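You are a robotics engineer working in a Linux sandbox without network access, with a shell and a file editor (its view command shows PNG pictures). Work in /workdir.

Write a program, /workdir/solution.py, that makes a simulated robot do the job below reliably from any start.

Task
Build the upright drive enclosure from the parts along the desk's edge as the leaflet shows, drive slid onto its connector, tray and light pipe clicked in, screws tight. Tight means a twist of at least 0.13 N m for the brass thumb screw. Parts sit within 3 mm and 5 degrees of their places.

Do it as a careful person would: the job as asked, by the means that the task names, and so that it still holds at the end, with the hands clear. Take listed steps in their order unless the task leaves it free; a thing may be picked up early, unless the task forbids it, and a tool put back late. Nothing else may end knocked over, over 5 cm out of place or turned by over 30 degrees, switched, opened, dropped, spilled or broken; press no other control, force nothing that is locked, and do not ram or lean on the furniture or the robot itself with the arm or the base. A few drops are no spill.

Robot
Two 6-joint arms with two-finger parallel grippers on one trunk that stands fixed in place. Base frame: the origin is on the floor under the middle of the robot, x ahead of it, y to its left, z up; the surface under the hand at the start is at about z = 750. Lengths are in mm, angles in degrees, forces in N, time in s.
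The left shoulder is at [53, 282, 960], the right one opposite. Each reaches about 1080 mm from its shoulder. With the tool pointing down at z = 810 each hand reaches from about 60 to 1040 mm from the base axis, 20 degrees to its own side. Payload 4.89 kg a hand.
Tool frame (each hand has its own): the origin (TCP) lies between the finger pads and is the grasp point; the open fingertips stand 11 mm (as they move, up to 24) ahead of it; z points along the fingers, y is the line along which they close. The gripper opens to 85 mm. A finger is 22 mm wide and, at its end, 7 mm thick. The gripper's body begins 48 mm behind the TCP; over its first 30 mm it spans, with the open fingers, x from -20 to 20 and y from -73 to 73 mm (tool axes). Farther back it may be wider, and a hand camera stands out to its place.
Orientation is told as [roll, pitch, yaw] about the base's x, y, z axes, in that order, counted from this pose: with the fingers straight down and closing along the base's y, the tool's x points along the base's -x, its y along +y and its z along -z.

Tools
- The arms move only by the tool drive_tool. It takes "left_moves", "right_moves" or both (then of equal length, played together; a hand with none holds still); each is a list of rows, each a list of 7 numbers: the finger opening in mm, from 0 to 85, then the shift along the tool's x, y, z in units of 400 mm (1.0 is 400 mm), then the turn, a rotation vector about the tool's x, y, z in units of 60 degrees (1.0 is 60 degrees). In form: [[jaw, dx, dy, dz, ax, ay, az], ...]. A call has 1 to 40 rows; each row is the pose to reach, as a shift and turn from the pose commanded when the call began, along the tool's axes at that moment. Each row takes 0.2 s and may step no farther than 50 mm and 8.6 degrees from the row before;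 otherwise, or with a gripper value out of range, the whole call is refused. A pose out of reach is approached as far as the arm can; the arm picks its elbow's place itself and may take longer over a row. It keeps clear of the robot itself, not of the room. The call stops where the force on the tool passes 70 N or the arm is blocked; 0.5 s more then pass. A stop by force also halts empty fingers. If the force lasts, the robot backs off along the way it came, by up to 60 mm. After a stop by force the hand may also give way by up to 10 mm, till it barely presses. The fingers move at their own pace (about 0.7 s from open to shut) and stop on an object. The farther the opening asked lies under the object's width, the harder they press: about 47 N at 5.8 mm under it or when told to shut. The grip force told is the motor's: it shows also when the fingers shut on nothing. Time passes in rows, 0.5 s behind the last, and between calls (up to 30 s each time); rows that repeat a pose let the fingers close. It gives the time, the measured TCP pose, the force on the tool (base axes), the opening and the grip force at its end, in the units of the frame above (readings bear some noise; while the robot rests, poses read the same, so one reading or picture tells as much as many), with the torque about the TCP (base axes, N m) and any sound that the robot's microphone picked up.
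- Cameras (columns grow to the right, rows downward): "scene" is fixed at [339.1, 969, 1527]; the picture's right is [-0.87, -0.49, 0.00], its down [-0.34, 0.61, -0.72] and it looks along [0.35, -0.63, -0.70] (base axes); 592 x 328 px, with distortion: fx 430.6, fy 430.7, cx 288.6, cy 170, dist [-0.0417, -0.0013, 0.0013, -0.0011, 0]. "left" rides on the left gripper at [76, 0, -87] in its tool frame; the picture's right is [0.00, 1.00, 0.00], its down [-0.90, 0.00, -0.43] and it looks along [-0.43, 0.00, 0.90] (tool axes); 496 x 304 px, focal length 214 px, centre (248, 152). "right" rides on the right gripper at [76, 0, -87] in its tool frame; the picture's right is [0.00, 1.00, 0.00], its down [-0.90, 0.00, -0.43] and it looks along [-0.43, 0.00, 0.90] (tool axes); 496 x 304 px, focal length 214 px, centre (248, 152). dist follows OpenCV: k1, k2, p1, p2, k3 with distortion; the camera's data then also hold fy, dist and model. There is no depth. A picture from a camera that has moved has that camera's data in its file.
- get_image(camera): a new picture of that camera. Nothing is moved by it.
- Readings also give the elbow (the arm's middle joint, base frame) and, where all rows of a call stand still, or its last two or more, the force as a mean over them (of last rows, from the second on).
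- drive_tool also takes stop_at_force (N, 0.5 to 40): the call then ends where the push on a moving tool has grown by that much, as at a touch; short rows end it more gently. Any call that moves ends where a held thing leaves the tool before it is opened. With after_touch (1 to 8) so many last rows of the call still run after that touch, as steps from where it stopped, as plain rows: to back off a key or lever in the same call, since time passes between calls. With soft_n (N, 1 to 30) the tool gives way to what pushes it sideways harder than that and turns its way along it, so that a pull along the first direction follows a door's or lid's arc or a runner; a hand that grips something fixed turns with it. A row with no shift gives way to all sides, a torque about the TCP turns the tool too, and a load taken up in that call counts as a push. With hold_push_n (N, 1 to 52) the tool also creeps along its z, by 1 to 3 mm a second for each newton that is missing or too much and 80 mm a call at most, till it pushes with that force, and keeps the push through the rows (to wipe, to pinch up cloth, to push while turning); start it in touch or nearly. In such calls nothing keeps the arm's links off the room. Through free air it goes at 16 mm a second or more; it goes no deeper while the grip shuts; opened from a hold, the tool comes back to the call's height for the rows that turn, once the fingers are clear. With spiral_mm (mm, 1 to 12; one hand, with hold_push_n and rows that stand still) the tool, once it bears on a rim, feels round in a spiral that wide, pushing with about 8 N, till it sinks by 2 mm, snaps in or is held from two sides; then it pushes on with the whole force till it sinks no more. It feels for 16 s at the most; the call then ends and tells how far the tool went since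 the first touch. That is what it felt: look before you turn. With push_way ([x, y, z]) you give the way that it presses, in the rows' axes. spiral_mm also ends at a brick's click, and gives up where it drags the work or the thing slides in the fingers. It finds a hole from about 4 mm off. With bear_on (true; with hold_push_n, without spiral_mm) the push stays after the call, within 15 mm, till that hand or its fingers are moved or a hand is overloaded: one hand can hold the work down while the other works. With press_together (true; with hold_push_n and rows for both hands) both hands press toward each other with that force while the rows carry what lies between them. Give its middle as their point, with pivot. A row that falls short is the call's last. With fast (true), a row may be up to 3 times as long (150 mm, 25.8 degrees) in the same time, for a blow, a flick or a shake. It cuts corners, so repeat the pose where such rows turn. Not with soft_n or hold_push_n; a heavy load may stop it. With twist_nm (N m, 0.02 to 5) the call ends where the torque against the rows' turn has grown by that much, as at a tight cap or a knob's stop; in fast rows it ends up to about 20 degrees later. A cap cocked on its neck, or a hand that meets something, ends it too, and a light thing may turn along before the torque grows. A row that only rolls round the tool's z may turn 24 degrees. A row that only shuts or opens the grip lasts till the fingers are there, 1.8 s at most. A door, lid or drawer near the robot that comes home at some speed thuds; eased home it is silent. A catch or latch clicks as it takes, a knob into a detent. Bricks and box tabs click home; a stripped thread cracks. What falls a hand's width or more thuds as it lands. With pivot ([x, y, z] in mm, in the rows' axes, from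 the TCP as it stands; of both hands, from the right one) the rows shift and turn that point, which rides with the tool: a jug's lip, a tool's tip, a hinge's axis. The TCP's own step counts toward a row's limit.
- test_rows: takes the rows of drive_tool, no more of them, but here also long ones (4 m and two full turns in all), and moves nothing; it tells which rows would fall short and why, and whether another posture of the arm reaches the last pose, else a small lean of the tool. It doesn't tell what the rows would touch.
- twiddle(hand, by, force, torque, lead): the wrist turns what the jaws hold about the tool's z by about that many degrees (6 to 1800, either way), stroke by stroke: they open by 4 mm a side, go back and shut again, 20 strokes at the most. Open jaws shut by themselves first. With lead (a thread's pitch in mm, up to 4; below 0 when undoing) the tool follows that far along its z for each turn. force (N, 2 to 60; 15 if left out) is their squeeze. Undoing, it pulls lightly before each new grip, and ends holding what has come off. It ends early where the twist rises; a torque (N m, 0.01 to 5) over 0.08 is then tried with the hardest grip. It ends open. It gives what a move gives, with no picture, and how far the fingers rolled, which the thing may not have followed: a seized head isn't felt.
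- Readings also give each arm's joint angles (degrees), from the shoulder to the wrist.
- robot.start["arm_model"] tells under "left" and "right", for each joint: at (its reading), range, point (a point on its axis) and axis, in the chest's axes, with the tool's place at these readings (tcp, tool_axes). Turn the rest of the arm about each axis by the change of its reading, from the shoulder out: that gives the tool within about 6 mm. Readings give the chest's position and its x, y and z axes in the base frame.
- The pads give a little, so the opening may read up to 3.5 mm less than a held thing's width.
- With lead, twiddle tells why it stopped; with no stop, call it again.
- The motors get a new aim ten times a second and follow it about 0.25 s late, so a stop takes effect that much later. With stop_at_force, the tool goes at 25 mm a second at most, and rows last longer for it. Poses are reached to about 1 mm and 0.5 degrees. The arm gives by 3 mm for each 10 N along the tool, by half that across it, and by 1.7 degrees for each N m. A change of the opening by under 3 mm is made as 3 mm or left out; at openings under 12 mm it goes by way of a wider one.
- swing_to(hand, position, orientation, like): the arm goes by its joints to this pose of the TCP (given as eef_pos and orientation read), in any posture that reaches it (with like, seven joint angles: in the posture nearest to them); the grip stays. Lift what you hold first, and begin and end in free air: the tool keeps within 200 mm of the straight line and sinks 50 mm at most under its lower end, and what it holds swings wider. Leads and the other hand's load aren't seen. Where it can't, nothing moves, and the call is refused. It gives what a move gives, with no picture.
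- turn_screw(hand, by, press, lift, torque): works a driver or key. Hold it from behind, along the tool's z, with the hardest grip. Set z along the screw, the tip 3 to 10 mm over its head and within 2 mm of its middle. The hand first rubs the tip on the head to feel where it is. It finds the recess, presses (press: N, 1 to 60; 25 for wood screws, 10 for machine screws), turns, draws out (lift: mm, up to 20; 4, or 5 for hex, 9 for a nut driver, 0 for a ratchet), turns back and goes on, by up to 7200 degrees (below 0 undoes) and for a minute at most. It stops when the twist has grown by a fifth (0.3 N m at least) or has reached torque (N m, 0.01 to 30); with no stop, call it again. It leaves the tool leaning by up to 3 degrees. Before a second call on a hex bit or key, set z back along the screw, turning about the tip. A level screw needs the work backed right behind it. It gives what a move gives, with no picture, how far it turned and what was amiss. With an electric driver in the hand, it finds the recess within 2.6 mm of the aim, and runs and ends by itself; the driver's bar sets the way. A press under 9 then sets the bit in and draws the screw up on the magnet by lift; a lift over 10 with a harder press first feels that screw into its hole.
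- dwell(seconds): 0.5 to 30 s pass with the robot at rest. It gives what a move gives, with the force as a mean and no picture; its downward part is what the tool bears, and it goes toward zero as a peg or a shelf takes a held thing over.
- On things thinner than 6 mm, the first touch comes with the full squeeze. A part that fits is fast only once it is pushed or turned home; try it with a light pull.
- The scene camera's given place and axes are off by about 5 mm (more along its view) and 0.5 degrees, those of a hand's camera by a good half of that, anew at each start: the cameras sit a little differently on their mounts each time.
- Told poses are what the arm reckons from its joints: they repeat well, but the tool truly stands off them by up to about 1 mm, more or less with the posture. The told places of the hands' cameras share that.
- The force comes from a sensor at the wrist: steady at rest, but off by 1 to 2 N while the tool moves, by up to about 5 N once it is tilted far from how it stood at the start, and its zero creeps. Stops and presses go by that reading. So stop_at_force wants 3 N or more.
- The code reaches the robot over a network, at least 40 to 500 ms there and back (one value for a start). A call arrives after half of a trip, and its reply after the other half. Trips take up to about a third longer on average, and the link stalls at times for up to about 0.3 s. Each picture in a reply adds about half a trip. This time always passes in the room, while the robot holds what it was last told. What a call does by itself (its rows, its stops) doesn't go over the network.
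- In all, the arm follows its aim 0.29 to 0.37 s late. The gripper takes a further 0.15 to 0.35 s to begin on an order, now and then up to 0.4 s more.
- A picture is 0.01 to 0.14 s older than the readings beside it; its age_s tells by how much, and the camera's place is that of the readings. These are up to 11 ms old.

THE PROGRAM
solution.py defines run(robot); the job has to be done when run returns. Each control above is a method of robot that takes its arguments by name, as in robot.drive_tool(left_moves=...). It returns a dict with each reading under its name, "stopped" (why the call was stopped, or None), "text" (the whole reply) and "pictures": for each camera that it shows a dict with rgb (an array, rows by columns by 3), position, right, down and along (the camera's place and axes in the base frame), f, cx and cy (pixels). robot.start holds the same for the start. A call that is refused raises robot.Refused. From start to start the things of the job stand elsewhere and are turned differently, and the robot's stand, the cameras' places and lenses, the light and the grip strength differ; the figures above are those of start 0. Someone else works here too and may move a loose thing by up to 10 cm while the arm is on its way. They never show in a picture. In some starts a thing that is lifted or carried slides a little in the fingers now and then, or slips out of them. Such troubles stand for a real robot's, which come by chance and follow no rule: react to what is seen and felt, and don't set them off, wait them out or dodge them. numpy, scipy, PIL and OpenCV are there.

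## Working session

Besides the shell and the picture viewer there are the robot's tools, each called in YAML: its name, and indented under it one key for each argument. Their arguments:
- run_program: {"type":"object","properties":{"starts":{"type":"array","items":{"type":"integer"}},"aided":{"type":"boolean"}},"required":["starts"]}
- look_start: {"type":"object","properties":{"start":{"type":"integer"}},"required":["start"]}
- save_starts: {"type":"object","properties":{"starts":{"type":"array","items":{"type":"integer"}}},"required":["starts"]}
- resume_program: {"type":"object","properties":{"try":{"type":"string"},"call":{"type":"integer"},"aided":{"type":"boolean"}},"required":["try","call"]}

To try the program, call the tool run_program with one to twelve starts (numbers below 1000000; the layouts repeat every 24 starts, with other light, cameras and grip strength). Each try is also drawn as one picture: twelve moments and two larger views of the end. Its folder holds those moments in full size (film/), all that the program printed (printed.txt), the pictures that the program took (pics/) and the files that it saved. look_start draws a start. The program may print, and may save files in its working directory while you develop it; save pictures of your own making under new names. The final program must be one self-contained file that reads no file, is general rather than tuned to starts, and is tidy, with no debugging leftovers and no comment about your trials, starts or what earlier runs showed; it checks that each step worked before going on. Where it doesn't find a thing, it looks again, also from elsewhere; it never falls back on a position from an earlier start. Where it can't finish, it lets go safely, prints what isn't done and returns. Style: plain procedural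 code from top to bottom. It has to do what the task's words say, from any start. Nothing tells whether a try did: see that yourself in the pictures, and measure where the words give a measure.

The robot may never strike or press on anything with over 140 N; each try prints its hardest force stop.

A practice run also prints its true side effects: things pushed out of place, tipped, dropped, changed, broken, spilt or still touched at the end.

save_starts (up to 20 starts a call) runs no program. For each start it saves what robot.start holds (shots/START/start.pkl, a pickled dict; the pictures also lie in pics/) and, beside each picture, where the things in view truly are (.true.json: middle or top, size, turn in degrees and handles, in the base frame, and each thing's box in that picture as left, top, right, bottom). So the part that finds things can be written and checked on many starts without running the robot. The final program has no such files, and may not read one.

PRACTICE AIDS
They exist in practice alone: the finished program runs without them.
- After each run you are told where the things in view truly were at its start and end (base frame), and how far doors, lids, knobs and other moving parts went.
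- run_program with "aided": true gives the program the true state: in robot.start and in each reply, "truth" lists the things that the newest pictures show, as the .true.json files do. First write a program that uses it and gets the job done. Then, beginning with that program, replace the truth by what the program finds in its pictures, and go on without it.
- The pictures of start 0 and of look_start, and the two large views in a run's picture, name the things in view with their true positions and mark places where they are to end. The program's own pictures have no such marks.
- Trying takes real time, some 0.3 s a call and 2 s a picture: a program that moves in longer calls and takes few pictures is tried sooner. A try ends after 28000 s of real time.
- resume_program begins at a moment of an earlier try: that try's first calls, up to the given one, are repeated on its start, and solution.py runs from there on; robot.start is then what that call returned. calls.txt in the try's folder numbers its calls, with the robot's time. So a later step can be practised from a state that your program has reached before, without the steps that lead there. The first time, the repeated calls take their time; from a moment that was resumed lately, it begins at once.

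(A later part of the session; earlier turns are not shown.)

```bash
cd /workdir; ls; ls dev dev/src; wc -l dev/src/*.py
```

```text
dev
log.txt
mont.py
pics
runs
shots
show.py
solution.py
start0
tab.py
v
dev:
ba.py
base.py
build.sh
dim_tray.py
dims.py
drops.py
dv.py
ev.py
fit_truth.py
front.pkl
kin0.py
lay.py
lg
lib.py
ortho.py
picks.py
plan_view.py
poses.pkl
py
resume
sr.py
src
src035
src036
src039
src040
src044
src045
src046
stats.py
stress.py
sub.py
t1.py
t2.py
t3.py
t4.py
t5.py
t_cal.py
t_cand.py
t_conn.py
t_find.py
t_follow.py
t_grip.py
t_hand.py
t_plan.py
t_rest.py
t_route.py
t_route2.py
t_screw.py
t_sim.py
t_stock.py
t_tint.py
t_track.py
top.py
trace.py
truth.pkl
truth.py
x.py
x1.py
x10.py
x11.py
x2.py
x3.py
x4.py
x5.py
x6.py
x7.py
x8.py
x9.py
x9b.py
x_base.py

dev/src:
10_geometry.py
20_models.py
30_fit.py
35_calibrate.py
40_find.py
50_arm.py
60_plan.py
70_look.py
80_hands.py
   144 dev/src/10_geometry.py
    73 dev/src/20_models.py
   137 dev/src/30_fit.py
    43 dev/src/35_calibrate.py
   183 dev/src/40_find.py
   296 dev/src/50_arm.py
   446 dev/src/60_plan.py
   246 dev/src/70_look.py
   481 dev/src/80_hands.py
  2049 total
```

```bash
cd /workdir; cat dev/src/10_geometry.py dev/src/20_models.py dev/src/30_fit.py
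```

```text
"""Builds the upright drive enclosure with two arms, guided by the hand cameras.

Lengths are in mm, angles in degrees and forces in N. A pose is a 4 x 4 matrix,
a shape is a union of convex solids, and a body is a pair of shape and pose.
"""
import contextlib
import functools
import itertools
from types import SimpleNamespace

import cv2
import numpy as np
from numpy.linalg import inv, norm
from scipy.optimize import least_squares
from scipy.spatial import ConvexHull, cKDTree
from scipy.spatial.transform import Rotation


# ---------------------------------------------------------------- geometry

def shift(x=0, y=0, z=0):
    pose = np.eye(4)
    pose[:3, 3] = x, y, z
    return pose


def turn(x=0, y=0, z=0):
    """The pose that turns by this rotation vector."""
    pose = np.eye(4)
    pose[:3, :3] = cv2.Rodrigues(np.radians([x, y, z], dtype=float))[0]
    return pose


def turn_of(pose):
    return Rotation.from_matrix(pose[:3, :3]).as_rotvec(degrees=True)


def nudge(step):
    """The pose made of a shift and a rotation vector, given as six numbers."""
    return shift(*step[:3]) @ turn(*step[3:])


def step_of(pose):
    return np.r_[pose[:3, 3], turn_of(pose)]


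def carry(pose, points):
    return points @ pose[:3, :3].T + pose[:3, 3]


def moved(bodies, motion):
    return [(shape, motion @ pose) for shape, pose in bodies]


def unit(vectors):
    return vectors / (norm(vectors, axis=-1, keepdims=True) + 1e-9)


def box(xs, ys, zs):
    """The corners of a box; a single number stands for a width about zero."""
    spans = [span if np.ndim(span) else (-span / 2, span / 2) for span in (xs, ys, zs)]
    return np.array(list(itertools.product(*spans)), float)


def ring(diameter, z, x=0, y=0, sides=16):
    angles = np.arange(sides) * 2 * np.pi / sides
    return np.c_[x + diameter / 2 * np.cos(angles), y + diameter / 2 * np.sin(angles), np.full(sides, z)]


def rod(diameter, zs, x=0, y=0, sides=16):
    return np.vstack([ring(diameter, z, x, y, sides) for z in zs])


def both_sides(*solids):
    return [corners * (1, side, 1) for corners in solids for side in (1, -1)]


def make_shape(*solids, marks=(), spacing=2.5, most=999, colour=(185, 185, 185)):
    """The faces of convex solids, and points along their edges and along loops drawn on them."""
    planes, edges = [], []
    for corners in solids:
        hull = ConvexHull(corners)
        planes.append(np.unique(hull.equations.round(5) + 0.0, axis=0))
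        for face, corner in np.ndindex(hull.neighbors.shape):
            other = hull.neighbors[face, corner]
            normals = hull.equations[[face, other], :3]
            if face < other and normals[0] @ normals[1] < 0.999:
                edges.append([*corners[np.delete(hull.simplices[face], corner)], *normals])
    for loop in marks:
        normal = unit(np.cross(loop[1] - loop[0], loop[2] - loop[1]))
        edges += [[a, b, normal, normal] for a, b in zip(loop, np.roll(loop, -1, axis=0))]
    edges = np.array(edges)
    counts = np.ceil(norm(edges[:, 1] - edges[:, 0], axis=1) / spacing).astype(int).clip(max=most)
    share = np.concatenate([(np.arange(count) + 0.5) / count for count in counts])[:, None]
    start, end, first, second = np.repeat(edges, counts, axis=0).transpose(1, 0, 2)
    corners = np.vstack(solids)
    middle = (corners.min(axis=0) + corners.max(axis=0)) / 2
    shape = SimpleNamespace(solids=solids, corners=corners, middle=middle, planes=np.vstack(planes),
                            radius=norm(corners - middle, axis=1).max(), colour=np.float32(colour),
                            firsts=np.cumsum([0] + [len(faces) for faces in planes[:-1]]))
    points = start + share * (end - start)
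    bend = (first * second).sum(axis=1)
    across, left, right = (distance(shape, points + 0.1 * way) > 0
                           for way in (first + second, first - second, second - first))
    real = across & ((bend > 0.999) | (left & right))
    shape.points, shape.along = points[real], unit(end - start)[real]
    shape.normals = np.stack([first, second])[:, real]
    shape.rounded = ((bend > 0.85) & (bend < 0.999))[real]
    return shape


def distance(shape, points):
    """How far points, in the shape's own frame, lie outside it at least."""
    heights = shape.planes[:, :3] @ points.T + shape.planes[:, 3:]
    return np.maximum.reduceat(heights, shape.firsts).min(axis=0)


def gap(bodies, others, enough=12):
    """The least distance between two groups of bodies, told up to `enough`."""
    least = enough
    for one, other in itertools.product(bodies, others):
        (a, a_pose), (b, b_pose) = one, other
        if norm(carry(a_pose, a.middle) - carry(b_pose, b.middle)) > a.radius + b.radius + least:
            continue
        for (a, a_pose), (b, b_pose) in (one, other), (other, one):
            points = carry(inv(b_pose) @ a_pose, a.points)
            near = (abs(points - b.middle) < b.corners.max(axis=0) - b.middle + enough).all(axis=1)
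            if near.any():
                least = min(least, distance(b, points[near]).min())
    return least


def screened(body, eye, points, margin):
    """Which points the body, grown by the margin, hides from the eye."""
    shape, pose = body
    planes = shape.planes @ inv(pose)
    near = (planes[:, :3] @ eye + planes[:, 3] - margin)[:, None]
    far = planes[:, :3] @ points.T + planes[:, 3:] - margin
    crossing = near / (near - far + 1e-9)
    enter = np.where(near > 0, np.where(far > 0, 2, crossing), 0)
    leave = np.where((near <= 0) & (far > 0), crossing, 1)
    return (np.maximum.reduceat(enter, shape.firsts) < np.minimum.reduceat(leave, shape.firsts)).any(axis=0)


# ---------------------------------------------------------------- the parts

# Each part's frame is parallel to the tray's once it is fitted: x toward the thick post, z up.
DESK = 750
PEGS, POCKETS, SCREW_HOLES, PIPE_HOLE = (-36, 15), (-62, -10, 40), (-104, 104), 68
ARROWS = {'stand': np.array([(59, -36.5, 10), (69.5, -32, 10), (59, -27.5, 10)]),
          'sleeve': np.array([(28, -7.5, 120), (47, 0, 120), (28, 7.5, 120)])}
SCREW_HEAD = make_shape(np.vstack([ring(18.3, 12, sides=24), ring(19.5, 0, sides=24)]))
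SHAPES = {
    'stand': make_shape(box(148.6, 82.6, (0, 9.5)), *(np.vstack([rod(9, (9.5, 14.5), x), ring(6, 17, x)]) for x in PEGS),
                        marks=[ARROWS['stand']]),
    'tray': make_shape(
        box(226, 41, (0, 7.5)), box((-113, -95), 34.4, (7.5, 112.5)), box((79, 113), 34.4, (7.5, 112.5)),
        box((-113, -95), 32.6, (112.5, 126)), box((79, 113), 32.6, (112.5, 126)),
        *both_sides(np.vstack([box((-95, 64), (13.8, 17.2), (7.5, 24.5)), box((-95, 64), (16.9, 17.2), (7.5, 26.7))]),
                    box((64, 79), (15.6, 17.2), (7.5, 28))),
        marks=[*(ring(5, 126, x) for x in SCREW_HOLES), *(ring(9.7, 7.5, x) for x in PEGS),
               *(box(25.3, 25.3, (7.5, 7.5))[[0, 4, 6, 2]] + (x, 0, 0) for x in POCKETS)]),
    'pad': make_shape(box(24, 24, (0, 10)), spacing=1.5, colour=(95, 170, 220)),
    'board': make_shape(box(13, 30, (0, 96)), box((-14, -6.5), (7.2, 11.1), (16, 58.5)), colour=(110, 180, 135),
                        marks=[box((-6.5, -6.5), 28, (2, 94))[[0, 1, 3, 2]],
                               *(box(12, (15, 15), (29, 90))[[0, 1, 5, 4]] * (way, way, 1) for way in (1, -1))]),
    'drive': make_shape(np.vstack([box((-70.7, 73.5), (-10.4, 12.9), (0, 101.6)), box(147, (-10.4, 12.9), (5, 96.6))]),
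                        box(138, (-13, -10.4), (4, 97.6)), marks=[ring(3.1, 101.6, x, 6.6) for x in (-56.5, 3.5, 45)]),
    'wedge': make_shape(box(10.9, 24, (0, 104)), colour=(240, 190, 130)),
    'rail': make_shape(box(124, 12, (0, 10)), rod(3, (-4, 0), -50.8), rod(3, (-4, 0), 50.8), colour=(236, 212, 90)),
    'sleeve': make_shape(box(226, 40.5, (118, 120)), *both_sides(box(226, (18.2, 20.25), (0, 118))),
                         marks=[ARROWS['sleeve'], ring(6.3, 120, PIPE_HOLE), *(ring(5.7, 120, x) for x in SCREW_HOLES)]),
    'screw': make_shape(SCREW_HEAD.corners, rod(4.5, (-11, 0)), spacing=1.5, colour=(205, 175, 65)),
    'pipe': make_shape(np.vstack([rod(13, (0, 9.2)), ring(9.5, 11)]), np.vstack([rod(6, (-12.6, 0)), ring(3.8, -15)]),
                       spacing=1.2),
    'rail holder': make_shape(box(140, 24, (0, 10))),
    'parts holder': make_shape(box(220, 50, (0, 20))),
    'drive holder': make_shape(*both_sides(box(164, (15, 30), (0, 22))), box((-82, -75), 30, (0, 22)),
                               box((75, 82), 30, (0, 22))),
    'leaflet': make_shape(np.vstack([box(420, 193, (0, 3)), box(420, (57, 57), (265, 265))]), spacing=6),
}


# ---------------------------------------------------------------- the robot's shape

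SIDES = {'left': 1, 'right': -1}
DOWN = turn(y=180)
CAMERA = shift(76, 0, -87) @ turn(y=-25.5) @ turn(z=90)
PALM = make_shape(rod(79, (-142, -78), sides=12), rod(92, (-200, -142), sides=8),
                  box((-54, -30), 34, (-135, -83)), box((30, 95), 40, (-150, -105)),
                  carry(CAMERA, box(46, 46, (-30, 2))), spacing=8)
FINGER_SIDES = make_shape(*both_sides(np.vstack([box((11.4, 11.4), (43.75, 49), (-26.5, 7.3)), (5, 51, -2)])),
                          spacing=0.4, most=20)
WRIST = make_shape(rod(116, (-60, 62), sides=8), spacing=12)
FOREARM = make_shape(rod(116, (-55, 447), sides=8), spacing=20)


def fingertip(opening):
    """How far the fingertips stand ahead of the TCP."""
    return np.sqrt(57.5 ** 2 - (opening / 2 - 5.6) ** 2) - 33


@functools.lru_cache(maxsize=None)
def fingers(opening):
    y, z = opening / 2, fingertip(opening)
    back = [(y + 8, z - 6), (y + 13, z - 17), (y + 15, z - 38), (y + 8, z - 38)]
    links = [(y + 1, z - 38), (y + 15, z - 38), (y + 31, z - 47), (63 + y / 7, -64 - y / 2), (63, -92), (5, -80)]
    return make_shape(*both_sides(box(22, (y, y + 8), (z - 38, z)),
                                  np.array([(x, *corner) for x in (-8, 8) for corner in back]),
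                                  np.array([(x, *corner) for x in (-20, 20) for corner in links])),
                      box(64, 62, (-90, -71)), spacing=4)


def hand_bodies(tool, opening):
    return [(fingers(round(opening)), tool), (PALM, tool)]


# ---------------------------------------------------------------- fitting shapes to pictures

LIGHT = ((np.arange(256) / 64) ** 2.2).astype(np.float32)


def project(view, points):
    """Pixels and depths of points of the base frame."""
    local = carry(inv(view.pose), points)
    return view.f * local[..., :2] / np.maximum(local[..., 2:], 1) + view.centre, local[..., 2]


def colours_at(image, pixels):
    return cv2.remap(image, pixels.astype(np.float32), None, cv2.INTER_CUBIC, borderMode=cv2.BORDER_REPLICATE)


def in_sight(view, points, screens=()):
    """Which points lie within the picture, with neither the fingers nor the screens before them."""
    pixels, depth = project(view, points)
    seen = (depth > 25) & (abs(pixels - view.centre) < view.centre - 3).all(axis=1)
    for body in *view.hand, *screens:
        if seen.any():
            seen[seen] = ~screened(body, view.pose[:3, 3], points[seen], 0.8)
    return seen


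def make_view(rgb, hand, mount, width, f, centre):
    """A picture, with the poses of the hand and its camera, and the pixels that the fingers leave clear."""
    view = SimpleNamespace(rgb=rgb, tool=hand, pose=hand @ mount, f=f, centre=centre, hand=hand_bodies(hand, width)[:1])
    rows, columns = np.mgrid[2:rgb.shape[0]:4, 2:rgb.shape[1]:4]
    rays = np.dstack([columns - centre[0], rows - centre[1], 0 * rows + f]).reshape(-1, 3)
    clear = ~screened(view.hand[0], view.pose[:3, 3], carry(view.pose, rays), 1).reshape(rows.shape)
    view.clear = cv2.resize(clear.astype(np.uint8), rgb.shape[1::-1])
    return view


def visible_edges(bodies, view, screens=()):
    """Points on the edges in sight, the edges' directions, and which of them border a face that is lit from above."""
    eye, edges = view.pose[:3, 3], []
    for shape, pose in bodies:
        points = carry(pose, shape.points)
        facing = (shape.normals * (carry(inv(pose), eye) - shape.points)).sum(axis=2) > 0
        seen = np.where(shape.rounded, facing[0] != facing[1], facing[0] | facing[1])
        for body in bodies:
            seen[seen] = ~screened(body, eye, points[seen], -0.05)
        seen[seen] = in_sight(view, points[seen], screens)
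        lit = (facing & (shape.normals @ pose[2, :3] > 0.6)).any(axis=0)
        edges.append((points[seen], shape.along[seen] @ pose[:3, :3].T, lit[seen]))
    return [np.concatenate(column) for column in zip(*edges)]


def edges_across(view, pixels, tangents, normals, reach):
    """Offsets and weights of the picture's edges that cross the normals within `reach` pixels."""
    offsets = np.arange(-reach - 1.5, reach + 1.6, 0.5)
    lines, image = pixels[:, None] + offsets[:, None] * normals[:, None], LIGHT[view.rgb]
    strips = np.array([colours_at(image, lines + aside * tangents[:, None]) for aside in (-1.2, 0, 1.2)])
    profile = strips.mean(axis=0)
    rise = norm(profile[:, 3:] - profile[:, :-3], axis=2)
    before, here, after = rise[:, :-2], rise[:, 1:-1], rise[:, 2:]
    skew = norm(strips[2] - strips[0], axis=2)[:, 2:-3]
    level = (abs(profile[:, 4:-1] + profile[:, 1:-4]).mean(axis=2) / 2 + 0.03) ** 0.77
    contrast = np.maximum(0, (here - 0.6 * skew) / level - 0.1) * ((here > before) & (here >= after))
    strongest = cv2.dilate(contrast, np.ones((1, 11)))
    weights = contrast / (contrast + 0.2) * np.minimum(1, 2.5 * contrast / (strongest + 1e-6)) ** 2
    places = offsets[2:-3] + 0.25 + 0.25 * ((after - before) / (2 * here - before - after + 1e-9)).clip(-1, 1)
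    best = np.argsort(-weights, axis=1)[:, :2 + reach // 3]
    return np.take_along_axis(places, best, axis=1), np.take_along_axis(weights, best, axis=1)


def edge_cues(view, points, along, lit, frame, reach):
    """For each expected edge point: how a step in the frame moves it, the edges found near it, and its trust."""
    pixels, _ = project(view, points)
    runs = project(view, points + along)[0] - pixels
    tangents = unit(runs)
    normals = tangents[:, ::-1] * (1, -1)
    slopes = [((project(view, carry(frame @ nudge(step) @ inv(frame), points))[0] - pixels) * normals).sum(axis=1)
              for step in 0.01 * np.eye(6)]
    places, weights = edges_across(view, pixels, tangents, normals, reach)
    near = cKDTree(pixels).query(pixels, 12)[1] % len(pixels)
    apart = ((pixels[near] - pixels[:, None]) * normals[:, None]).sum(axis=2)
    rival = ((abs((tangents[near] * tangents[:, None]).sum(axis=2)) > 0.95)
             & (norm(np.cross(points[near] - points[:, None], along[:, None]), axis=2) > 0.8))
    merged = (rival & (abs(apart) < 2) & (lit[near] >= lit[:, None])).any(axis=1)
    trust = np.minimum(1, 1.5 * norm(runs, axis=1)) * np.where(merged, 0.05, np.where(lit, 1, 0.5))
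    if reach <= 3:
        claimed = abs(places[..., None] - apart[:, None]) + 1 < abs(places[..., None])
        weights = weights * ~(claimed & rival[:, None]).any(axis=2)
    return 100 * np.array(slopes).T, places, weights * trust[:, None], trust


def fit(bodies, views, frame, spread, screens=()):
    """Finds the rigid motion, within about `spread` in the frame's axes, that lays the bodies on the pictures' edges.

    Gives the motion and the share of their edges that the pictures bear out.
    """
    spread = np.array(spread, float)
    total, match = np.zeros(6), 0.0
    depth = min(norm(carry(pose, shape.middle) - view.pose[:3, 3]) for view in views for shape, pose in bodies)
    widest = int(np.clip(2.5 * spread[:3].max() * views[0].f / depth + 3, 4, 18))
    for reach, widths in (widest, (2.5, 2, 1.5, 1, 1, 0.7)), (3, (1.2, 0.8, 0.6)), (3, (0.6, 0.5, 0.5)):
        motion = frame @ nudge(total) @ inv(frame)
        edges = [(view, *visible_edges(moved(bodies, motion), view, screens)) for view in views]
        cues = [edge_cues(*seen, motion @ frame, reach) for seen in edges if len(seen[1]) >= 8]
        if not cues:
            return np.eye(4), 0.0
        every = 1 + sum(len(cue[0]) for cue in cues) // (500 if reach > 3 else 2000)
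        slopes, places, weights, trust = (np.concatenate(column)[::every] for column in zip(*cues))
        steps = np.random.default_rng(0).normal(size=(60 if reach > 3 else 1, 6)) * spread
        steps[0] = 0
        for width in widths:
            misses = places - (steps @ slopes.T)[..., None]
            pulls = weights * np.exp(-0.5 * (misses / width) ** 2)
            miss = np.take_along_axis(misses, pulls.argmax(axis=2)[..., None], axis=2)[..., 0]
            pull = pulls.max(axis=2)
            stiffness = (slopes.T * pull[:, None]) @ slopes + np.diag(spread ** -2)
            force = (pull * miss) @ slopes - (total + steps) / spread ** 2
            steps = steps + np.linalg.solve(stiffness, force[..., None])[..., 0]
        matches = pull.sum(axis=1) / (trust.sum() + 2)
        best = np.argmax(matches - 0.003 * (((total + steps) / spread) ** 2).sum(axis=1))
        total, match = step_of(nudge(total) @ nudge(steps[best])), matches[best]
    return frame @ nudge(total) @ inv(frame), match


def score_of(result):
    return result[1]


def hunt(bodies, views, frame, spread, screens):
    """Like `fit`, for motions that are too large for it: tries guesses that are scattered round the best one so far."""
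    leader = np.eye(4), 0
    for step in [np.zeros(6), *np.random.default_rng(0).normal(0, 0.75, (50, 6)) * spread]:
        guess = leader[0] @ frame @ nudge(step) @ inv(frame)
        motion, match = fit(moved(bodies, guess), views, guess @ frame, np.divide(spread, 3), screens)
        oddity = norm(step_of(inv(frame) @ motion @ guess @ frame) / spread) ** 2
        leader = max(leader, (motion @ guess, match - 0.012 * oddity), key=score_of)
    return leader
```

```bash
cd /workdir; cat dev/src/35_calibrate.py dev/src/40_find.py
```

```text
def mount_from_fingers(views, mount, offsets):
    """The camera's pose on its hand, shifted until the bright sides of the open fingers are where they are seen."""
    from_hand = [SimpleNamespace(**{**vars(view), 'pose': mount, 'hand': []}) for view in views]
    guesses = [shift(*offset) for offset in itertools.product(offsets, repeat=3)]
    fits = [(*fit([(FINGER_SIDES, guess)], from_hand, guess, (2, 2, 2, 0.001, 0.001, 0.001)), guess) for guess in guesses]
    motion, _, guess = max(fits, key=score_of)
    return inv(motion @ guess) @ mount


def mount_from_parallax(views, mount):
    """The camera's pose on its hand, turned about the fingers until the rays to features seen twice meet."""
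    sift = cv2.SIFT_create(1200, contrastThreshold=0.012, enable_precise_upscale=True)
    features, pairs = [], []
    for view in views:
        keys, codes = sift.detectAndCompute(cv2.cvtColor(view.rgb, cv2.COLOR_RGB2GRAY), cv2.erode(view.clear, disc(6)))
        rays = np.array([[*(key.pt - view.centre) / view.f, 1] for key in keys])
        ways = rays @ view.pose[:3, :3].T
        spots = view.pose[:3, 3] + ways * (DESK - view.pose[2, 3]) / ways[:, 2:]
        features.append(SimpleNamespace(tool=view.tool, rays=rays, codes=codes, spots=spots))
    for a, b in itertools.combinations(features, 2):
        near = norm(a.spots[:, None] - b.spots, axis=2) < 40
        pairs += [(a.rays[match.queryIdx], b.rays[match.trainIdx], inv(a.tool) @ b.tool)
                  for match in cv2.BFMatcher().match(a.codes, b.codes, near.astype(np.uint8)) if match.distance < 230]
    first, second, between = (np.array(column) for column in zip(*pairs))

    def turned(angles):
        return shift(9, 0, -10) @ turn(*angles) @ shift(-9, 0, 10) @ mount

    def misses(angles):
        relative = inv(turned(angles)) @ between @ turned(angles)
        essential = np.cross(relative[:, :3, 3:], relative[:, :3, :3], axis=1)
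        line_a, line_b = np.einsum('nij,nj->ni', essential, second), np.einsum('nij,ni->nj', essential, first)
        return views[0].f * (first * line_a).sum(axis=1) / norm(np.c_[line_a[:, :2], line_b[:, :2]], axis=1)

    guess = min(itertools.product(np.arange(-0.9, 1, 0.3), repeat=3), key=lambda angles: np.minimum(abs(misses(angles)), 1).sum())
    return turned(guess + least_squares(lambda more: misses(guess + more), np.zeros(3), loss='cauchy', f_scale=0.3).x)


def calibrate(views):
    rough = mount_from_fingers(views, mount_from_fingers(views[::2], CAMERA, (-5, 0, 5)), (-1, 1))
    return mount_from_fingers(views, mount_from_parallax(views, rough), (-1, 1))


# ---------------------------------------------------------------- finding things in pictures

UPRIGHT, FLANKS, ENDS = np.eye(4), (turn(x=90), turn(x=-90)), (turn(y=90), turn(y=-90))
# The ways in which a part can lie on the desk, and how readily each is believed.
RESTS = {'tray': [(UPRIGHT, 1), (turn(x=91.8), 1), (turn(x=-91.8), 1)],
         'pad': [(UPRIGHT, 1), (turn(y=90), 0.6), (turn(y=28), 0.3), (turn(y=50), 0.3)],
         'board': [(UPRIGHT, 1), *((rest, 0.6) for rest in (FLANKS[0], ENDS[0], turn(x=16) @ ENDS[1]))],
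         'drive': [(UPRIGHT, 1), *((rest, 0.6) for rest in FLANKS)],
         'wedge': [(UPRIGHT, 1), (turn(y=90), 0.6), (turn(x=90), 0.6)],
         'rail': [(UPRIGHT, 1), (turn(x=90), 1), (turn(y=90), 0.7), (turn(x=180), 0.6)],
         'sleeve': [(UPRIGHT, 1), *((rest, 0.6) for rest in FLANKS + ENDS)],
         'screw': [(UPRIGHT, 1), (turn(y=90), 1), (turn(y=55), 0.6), (turn(y=180), 0.6)],
         'pipe': [(turn(y=90), 1), (turn(y=180), 0.6)]}
TILTING = 'stand', 'tray', 'board', 'sleeve'
# Spots that tell a part's ends apart, the way they face, the mix of colours in which they stand out, and the levels
# between which that is left open.
TELLTALES = {'stand': (ARROWS['stand'].mean(axis=0, keepdims=True), (0, 0, 1), (1, -1, 0), (20, 50)),
             'sleeve': (ARROWS['sleeve'].mean(axis=0, keepdims=True), (0, 0, 1), (1, -1, 0), (20, 50)),
             'drive': (box(70, (-13, -13), (45, 80)), (0, -1, 0), (1, 1, 1), (325, 400)),
             'board': (box((-6.5, -6.5), 20, (64, 84)), (-1, 0, 0), (-1, 2, -1), (16, 26))}


def rests_of(kind):
    return RESTS.get(kind, [(UPRIGHT, 1)])


def sway(kind, pose):
    """By how much the tilt of a part that seems to lie so is open."""
    return 6 if kind == 'pad' and abs(pose[2, :3]).max() < 0.97 else 0.1 + (kind in TILTING)


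def likeness(rgb, colour):
    """How much pixels look like the colour in any usual light. Grey stands for white and bare metal too."""
    levels = np.log(np.float32(rgb) + 15)
    level = levels @ np.full(3, 1 / 3, np.float32)
    tint = np.einsum('...i,...i', levels, levels) - 3 * level ** 2
    if not np.ptp(colour):
        return np.minimum(1, np.exp(2.2 * (level - 5.3))) * np.exp(-tint / 0.03)
    wanted = np.log(colour + 15)
    wanted -= wanted.mean()
    along = levels @ unit(wanted)
    return (along / norm(wanted)).clip(0, 1) ** 2 * np.exp((along ** 2 - tint) / (0.02 + 0.06 * along ** 2))


def grain(image):
    """For each pixel: how clearly an edge runs through it, as a vector at twice the edge's angle."""
    rises = cv2.Sobel(image, -1, 1, 0) + 1j * cv2.Sobel(image, -1, 0, 1)
    doubled = (np.atleast_3d(rises) ** 2).sum(axis=2)
    return np.dstack([doubled.real, doubled.imag]) / (abs(doubled)[..., None] + 0.2)


def plan_view(views, colour, area, height, cell, screens=()):
    """For each cell of a level area: how far the views agree that it has the colour, or else on the grain there.

    Screens that are higher or of a like colour are left out.
    """
    plane = np.array([[0, cell, area[0][0]], [cell, 0, area[0][1]], [0, 0, height], [0, 0, 1]])
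    size = (np.subtract(area[1], area[0])[::-1] / cell).astype(int)
    solids = [carry(pose, solid) for shape, pose in screens for solid in shape.solids
              if colour is None or carry(pose, solid)[:, 2].max() > height or norm(shape.colour - colour) < 70]
    total = 0
    for view in views:
        clear = view.clear.copy()
        for corners in solids:
            pixels, depth = project(view, corners)
            if depth.max() > 25:
                cv2.fillConvexPoly(clear, cv2.convexHull(pixels.round().astype(np.int32)), 0)
        clear = cv2.erode(clear, None).astype(np.float32)
        lens = np.array([[view.f, 0, view.centre[0], 0], [0, view.f, view.centre[1], 0], [0, 0, 1, 0]])
        warp = functools.partial(cv2.warpPerspective, M=lens @ inv(view.pose) @ plane, dsize=size,
                                 flags=cv2.INTER_LINEAR | cv2.WARP_INVERSE_MAP)
        if colour is None:
            clear = cv2.erode(warp(clear), disc(2))[..., None]
            total += np.dstack([grain(warp(np.log(np.float32(view.rgb) + 15))) * clear, clear])
        else:
            total += warp(np.dstack([likeness(view.rgb, colour) * clear, clear]))
    total += 0.05 * cv2.GaussianBlur(total, None, 20 / cell)
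    return total[..., :-1] / (total[..., -1:] + 1e-4)


def disc(radius):
    return cv2.getStructuringElement(cv2.MORPH_ELLIPSE, (2 * radius + 1,) * 2)


def resting(kind, rest, x=0, y=0, yaw=0, floor=DESK):
    """The pose of a part that lies in that way, with its middle over (x, y)."""
    middle, foot = carry(rest, SHAPES[kind].middle), carry(rest, SHAPES[kind].corners)[:, 2].min()
    return shift(x, y, floor) @ turn(z=yaw) @ shift(-middle[0], -middle[1], -foot) @ rest


def is_dark(kind, pose):
    return kind == 'drive' or kind == 'board' and abs(pose[2, 2]) < 0.5


def outlines(kind, rest, views, area, screens, floor):
    """The poses at which the outline of the part's top fits best, with their scores.

    A top is sought as a patch of its colour; a dark one by its edges, with only a trace of that colour.
    """
    shape, pose, dark = SHAPES[kind], resting(kind, rest, floor=floor), is_dark(kind, rest)
    cell = 1.5 if shape.radius < 20 else 2 + shape.radius // 100
    top = DESK + 5 if kind == 'leaflet' else carry(pose, shape.solids[0] if dark else shape.corners)[:, 2].max()
    half = int((norm(carry(pose, shape.corners)[:, :2], axis=1).max()) / cell) + 8
    grid = np.mgrid[-half:half + 1, -half:half + 1, 0:7].transpose(1, 2, 3, 0) * (cell, cell, -1.8) + (0, 0, top - 1)
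    inside = (distance(shape, carry(inv(pose), grid.reshape(-1, 3))) < cell / 8).reshape(grid.shape[:3]).any(axis=2)
    inside = inside.astype(np.float32)
    around, padded = cv2.dilate(inside, disc(7)) - cv2.dilate(inside, disc(1)), cv2.dilate(inside, disc(3))
    template = np.dstack([padded / padded.sum() if dark else inside / inside.sum() - 1.25 * around / around.sum(), inside])
    layers = [layer for colour in [shape.colour] + [None] * int(dark) for layer in cv2.split(
        plan_view(views, colour, np.add(area, [[-half * cell], [half * cell]]), top - 1, cell, screens))]
    scores, yaws = np.zeros((2, *layers[0][half:-half, half:-half].shape))
    period = next(90 * turns for turns in (1, 2, 4) if abs(np.rot90(inside, turns) - inside).sum() < 0.02 * inside.sum())
    for yaw in np.arange(0, period, min(15, 150 / half)):
        patch, outline = cv2.split(cv2.warpAffine(template, cv2.getRotationMatrix2D((half, half), yaw, 1), inside.shape))
        kernels = [patch, *cv2.split(grain(outline) / norm(grain(outline), axis=2).sum())]
        score, *edges = (cv2.filter2D(layer, -1, kernel)[half:-half, half:-half] for layer, kernel in zip(layers, kernels))
        if dark:
            score = (score / 0.06).clip(0, 1) * sum(edges)
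        yaws[score > scores] = yaw
        scores = np.maximum(scores, score)
    peaks = np.argwhere((scores == cv2.dilate(scores, np.ones((15, 15)))) & (scores > 0.05))
    peaks = sorted(map(tuple, peaks), key=lambda peak: -scores[peak])[:4]
    return [(scores[peak], resting(kind, rest, *(area[0] + cell * np.array(peak)), yaws[peak] + flip, floor))
            for peak in peaks for flip in (0, 180)[:1 + dark]]


def right_way_round(kind, pose, views):
    """The pose, or the same turned end for end, whichever shows the part's telltale."""
    def contrast(candidate):
        spots, facing, mix, levels = TELLTALES[kind]
        spots, facing, seen = carry(candidate, spots), candidate[:3, :3] @ facing, []
        for view in views:
            open_to_view = in_sight(view, spots) & (unit(view.pose[:3, 3] - spots) @ facing > 0.2)
            seen += list(colours_at(view.rgb, project(view, spots)[0][None])[0, open_to_view] @ mix)
        return np.mean(seen) if seen else levels[candidate is pose]

    flipped = pose @ turn(z=180)
    if kind == 'leaflet':
        return pose if pose[0, 1] > 0 else flipped
    return flipped if kind in TELLTALES and contrast(flipped) > contrast(pose) else pose


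def refined(kind, pose, views, screens, aside=1.5, up=1, tilt=0.1):
    """The pose fitted to the views, and how well it fits. It may be off by about that much to begin with."""
    shape = SHAPES[kind]
    spread = aside, aside, up, tilt, tilt, aside * (0.3 + 70 / norm(np.ptp(carry(pose, shape.corners), axis=0)[:2]))
    motion, match = fit([(shape, pose)], views, shift(*carry(pose, shape.middle)), spread, screens)
    return motion @ pose, match


def desk_front(views):
    """Where, all along the desk and from every side, the floor gives way to its darker top."""
    grid = np.mgrid[480:780:3, -400:401:20, DESK:DESK + 1].transpose(1, 2, 3, 0)[:, :, 0]
    drops, counts = 0, 1
    for view in views:
        seen = in_sight(view, grid.reshape(-1, 3)).reshape(grid.shape[:2])
        levels = np.log(colours_at(view.rgb, project(view, grid)[0]).mean(axis=2) + 30)
        drops += (levels[:-4] - levels[4:]) * (seen[:-4] & seen[4:])
        counts += seen[:-4] & seen[4:]
    return grid[np.median(drops / counts, axis=1).argmax() + 2, 0, 0]


def misses_at(kind, pose, mirages):
    return sum(norm(carry(pose, SHAPES[kind].middle) - mirage) < 25 for mirage in mirages)


def find(kind, views, area, screens, floors=(DESK,), mirages=()):
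    """The likeliest pose of such a part within the area, and its score.

    It may lie on any of the floors, most likely the first, and is less likely where it has been sought in vain.
    """
    leader = None, 0
    for floor, (rest, odds) in itertools.product(floors, rests_of(kind)):
        for score, pose in outlines(kind, rest, views, area, screens, floor):
            score *= odds * 0.8 ** (floor != floors[0]) * 0.4 ** misses_at(kind, pose, mirages)
            if score > leader[1]:
                tilt = sway(kind, pose)
                pose, _ = refined(kind, shift(z=2) @ right_way_round(kind, pose, views), views, screens, 3, 4, tilt / 3)
                pose, match = refined(kind, right_way_round(kind, pose, views), views, screens, 2, 1.5, tilt)
                leader = max(leader, (pose, score * match), key=score_of)
    return leader
```

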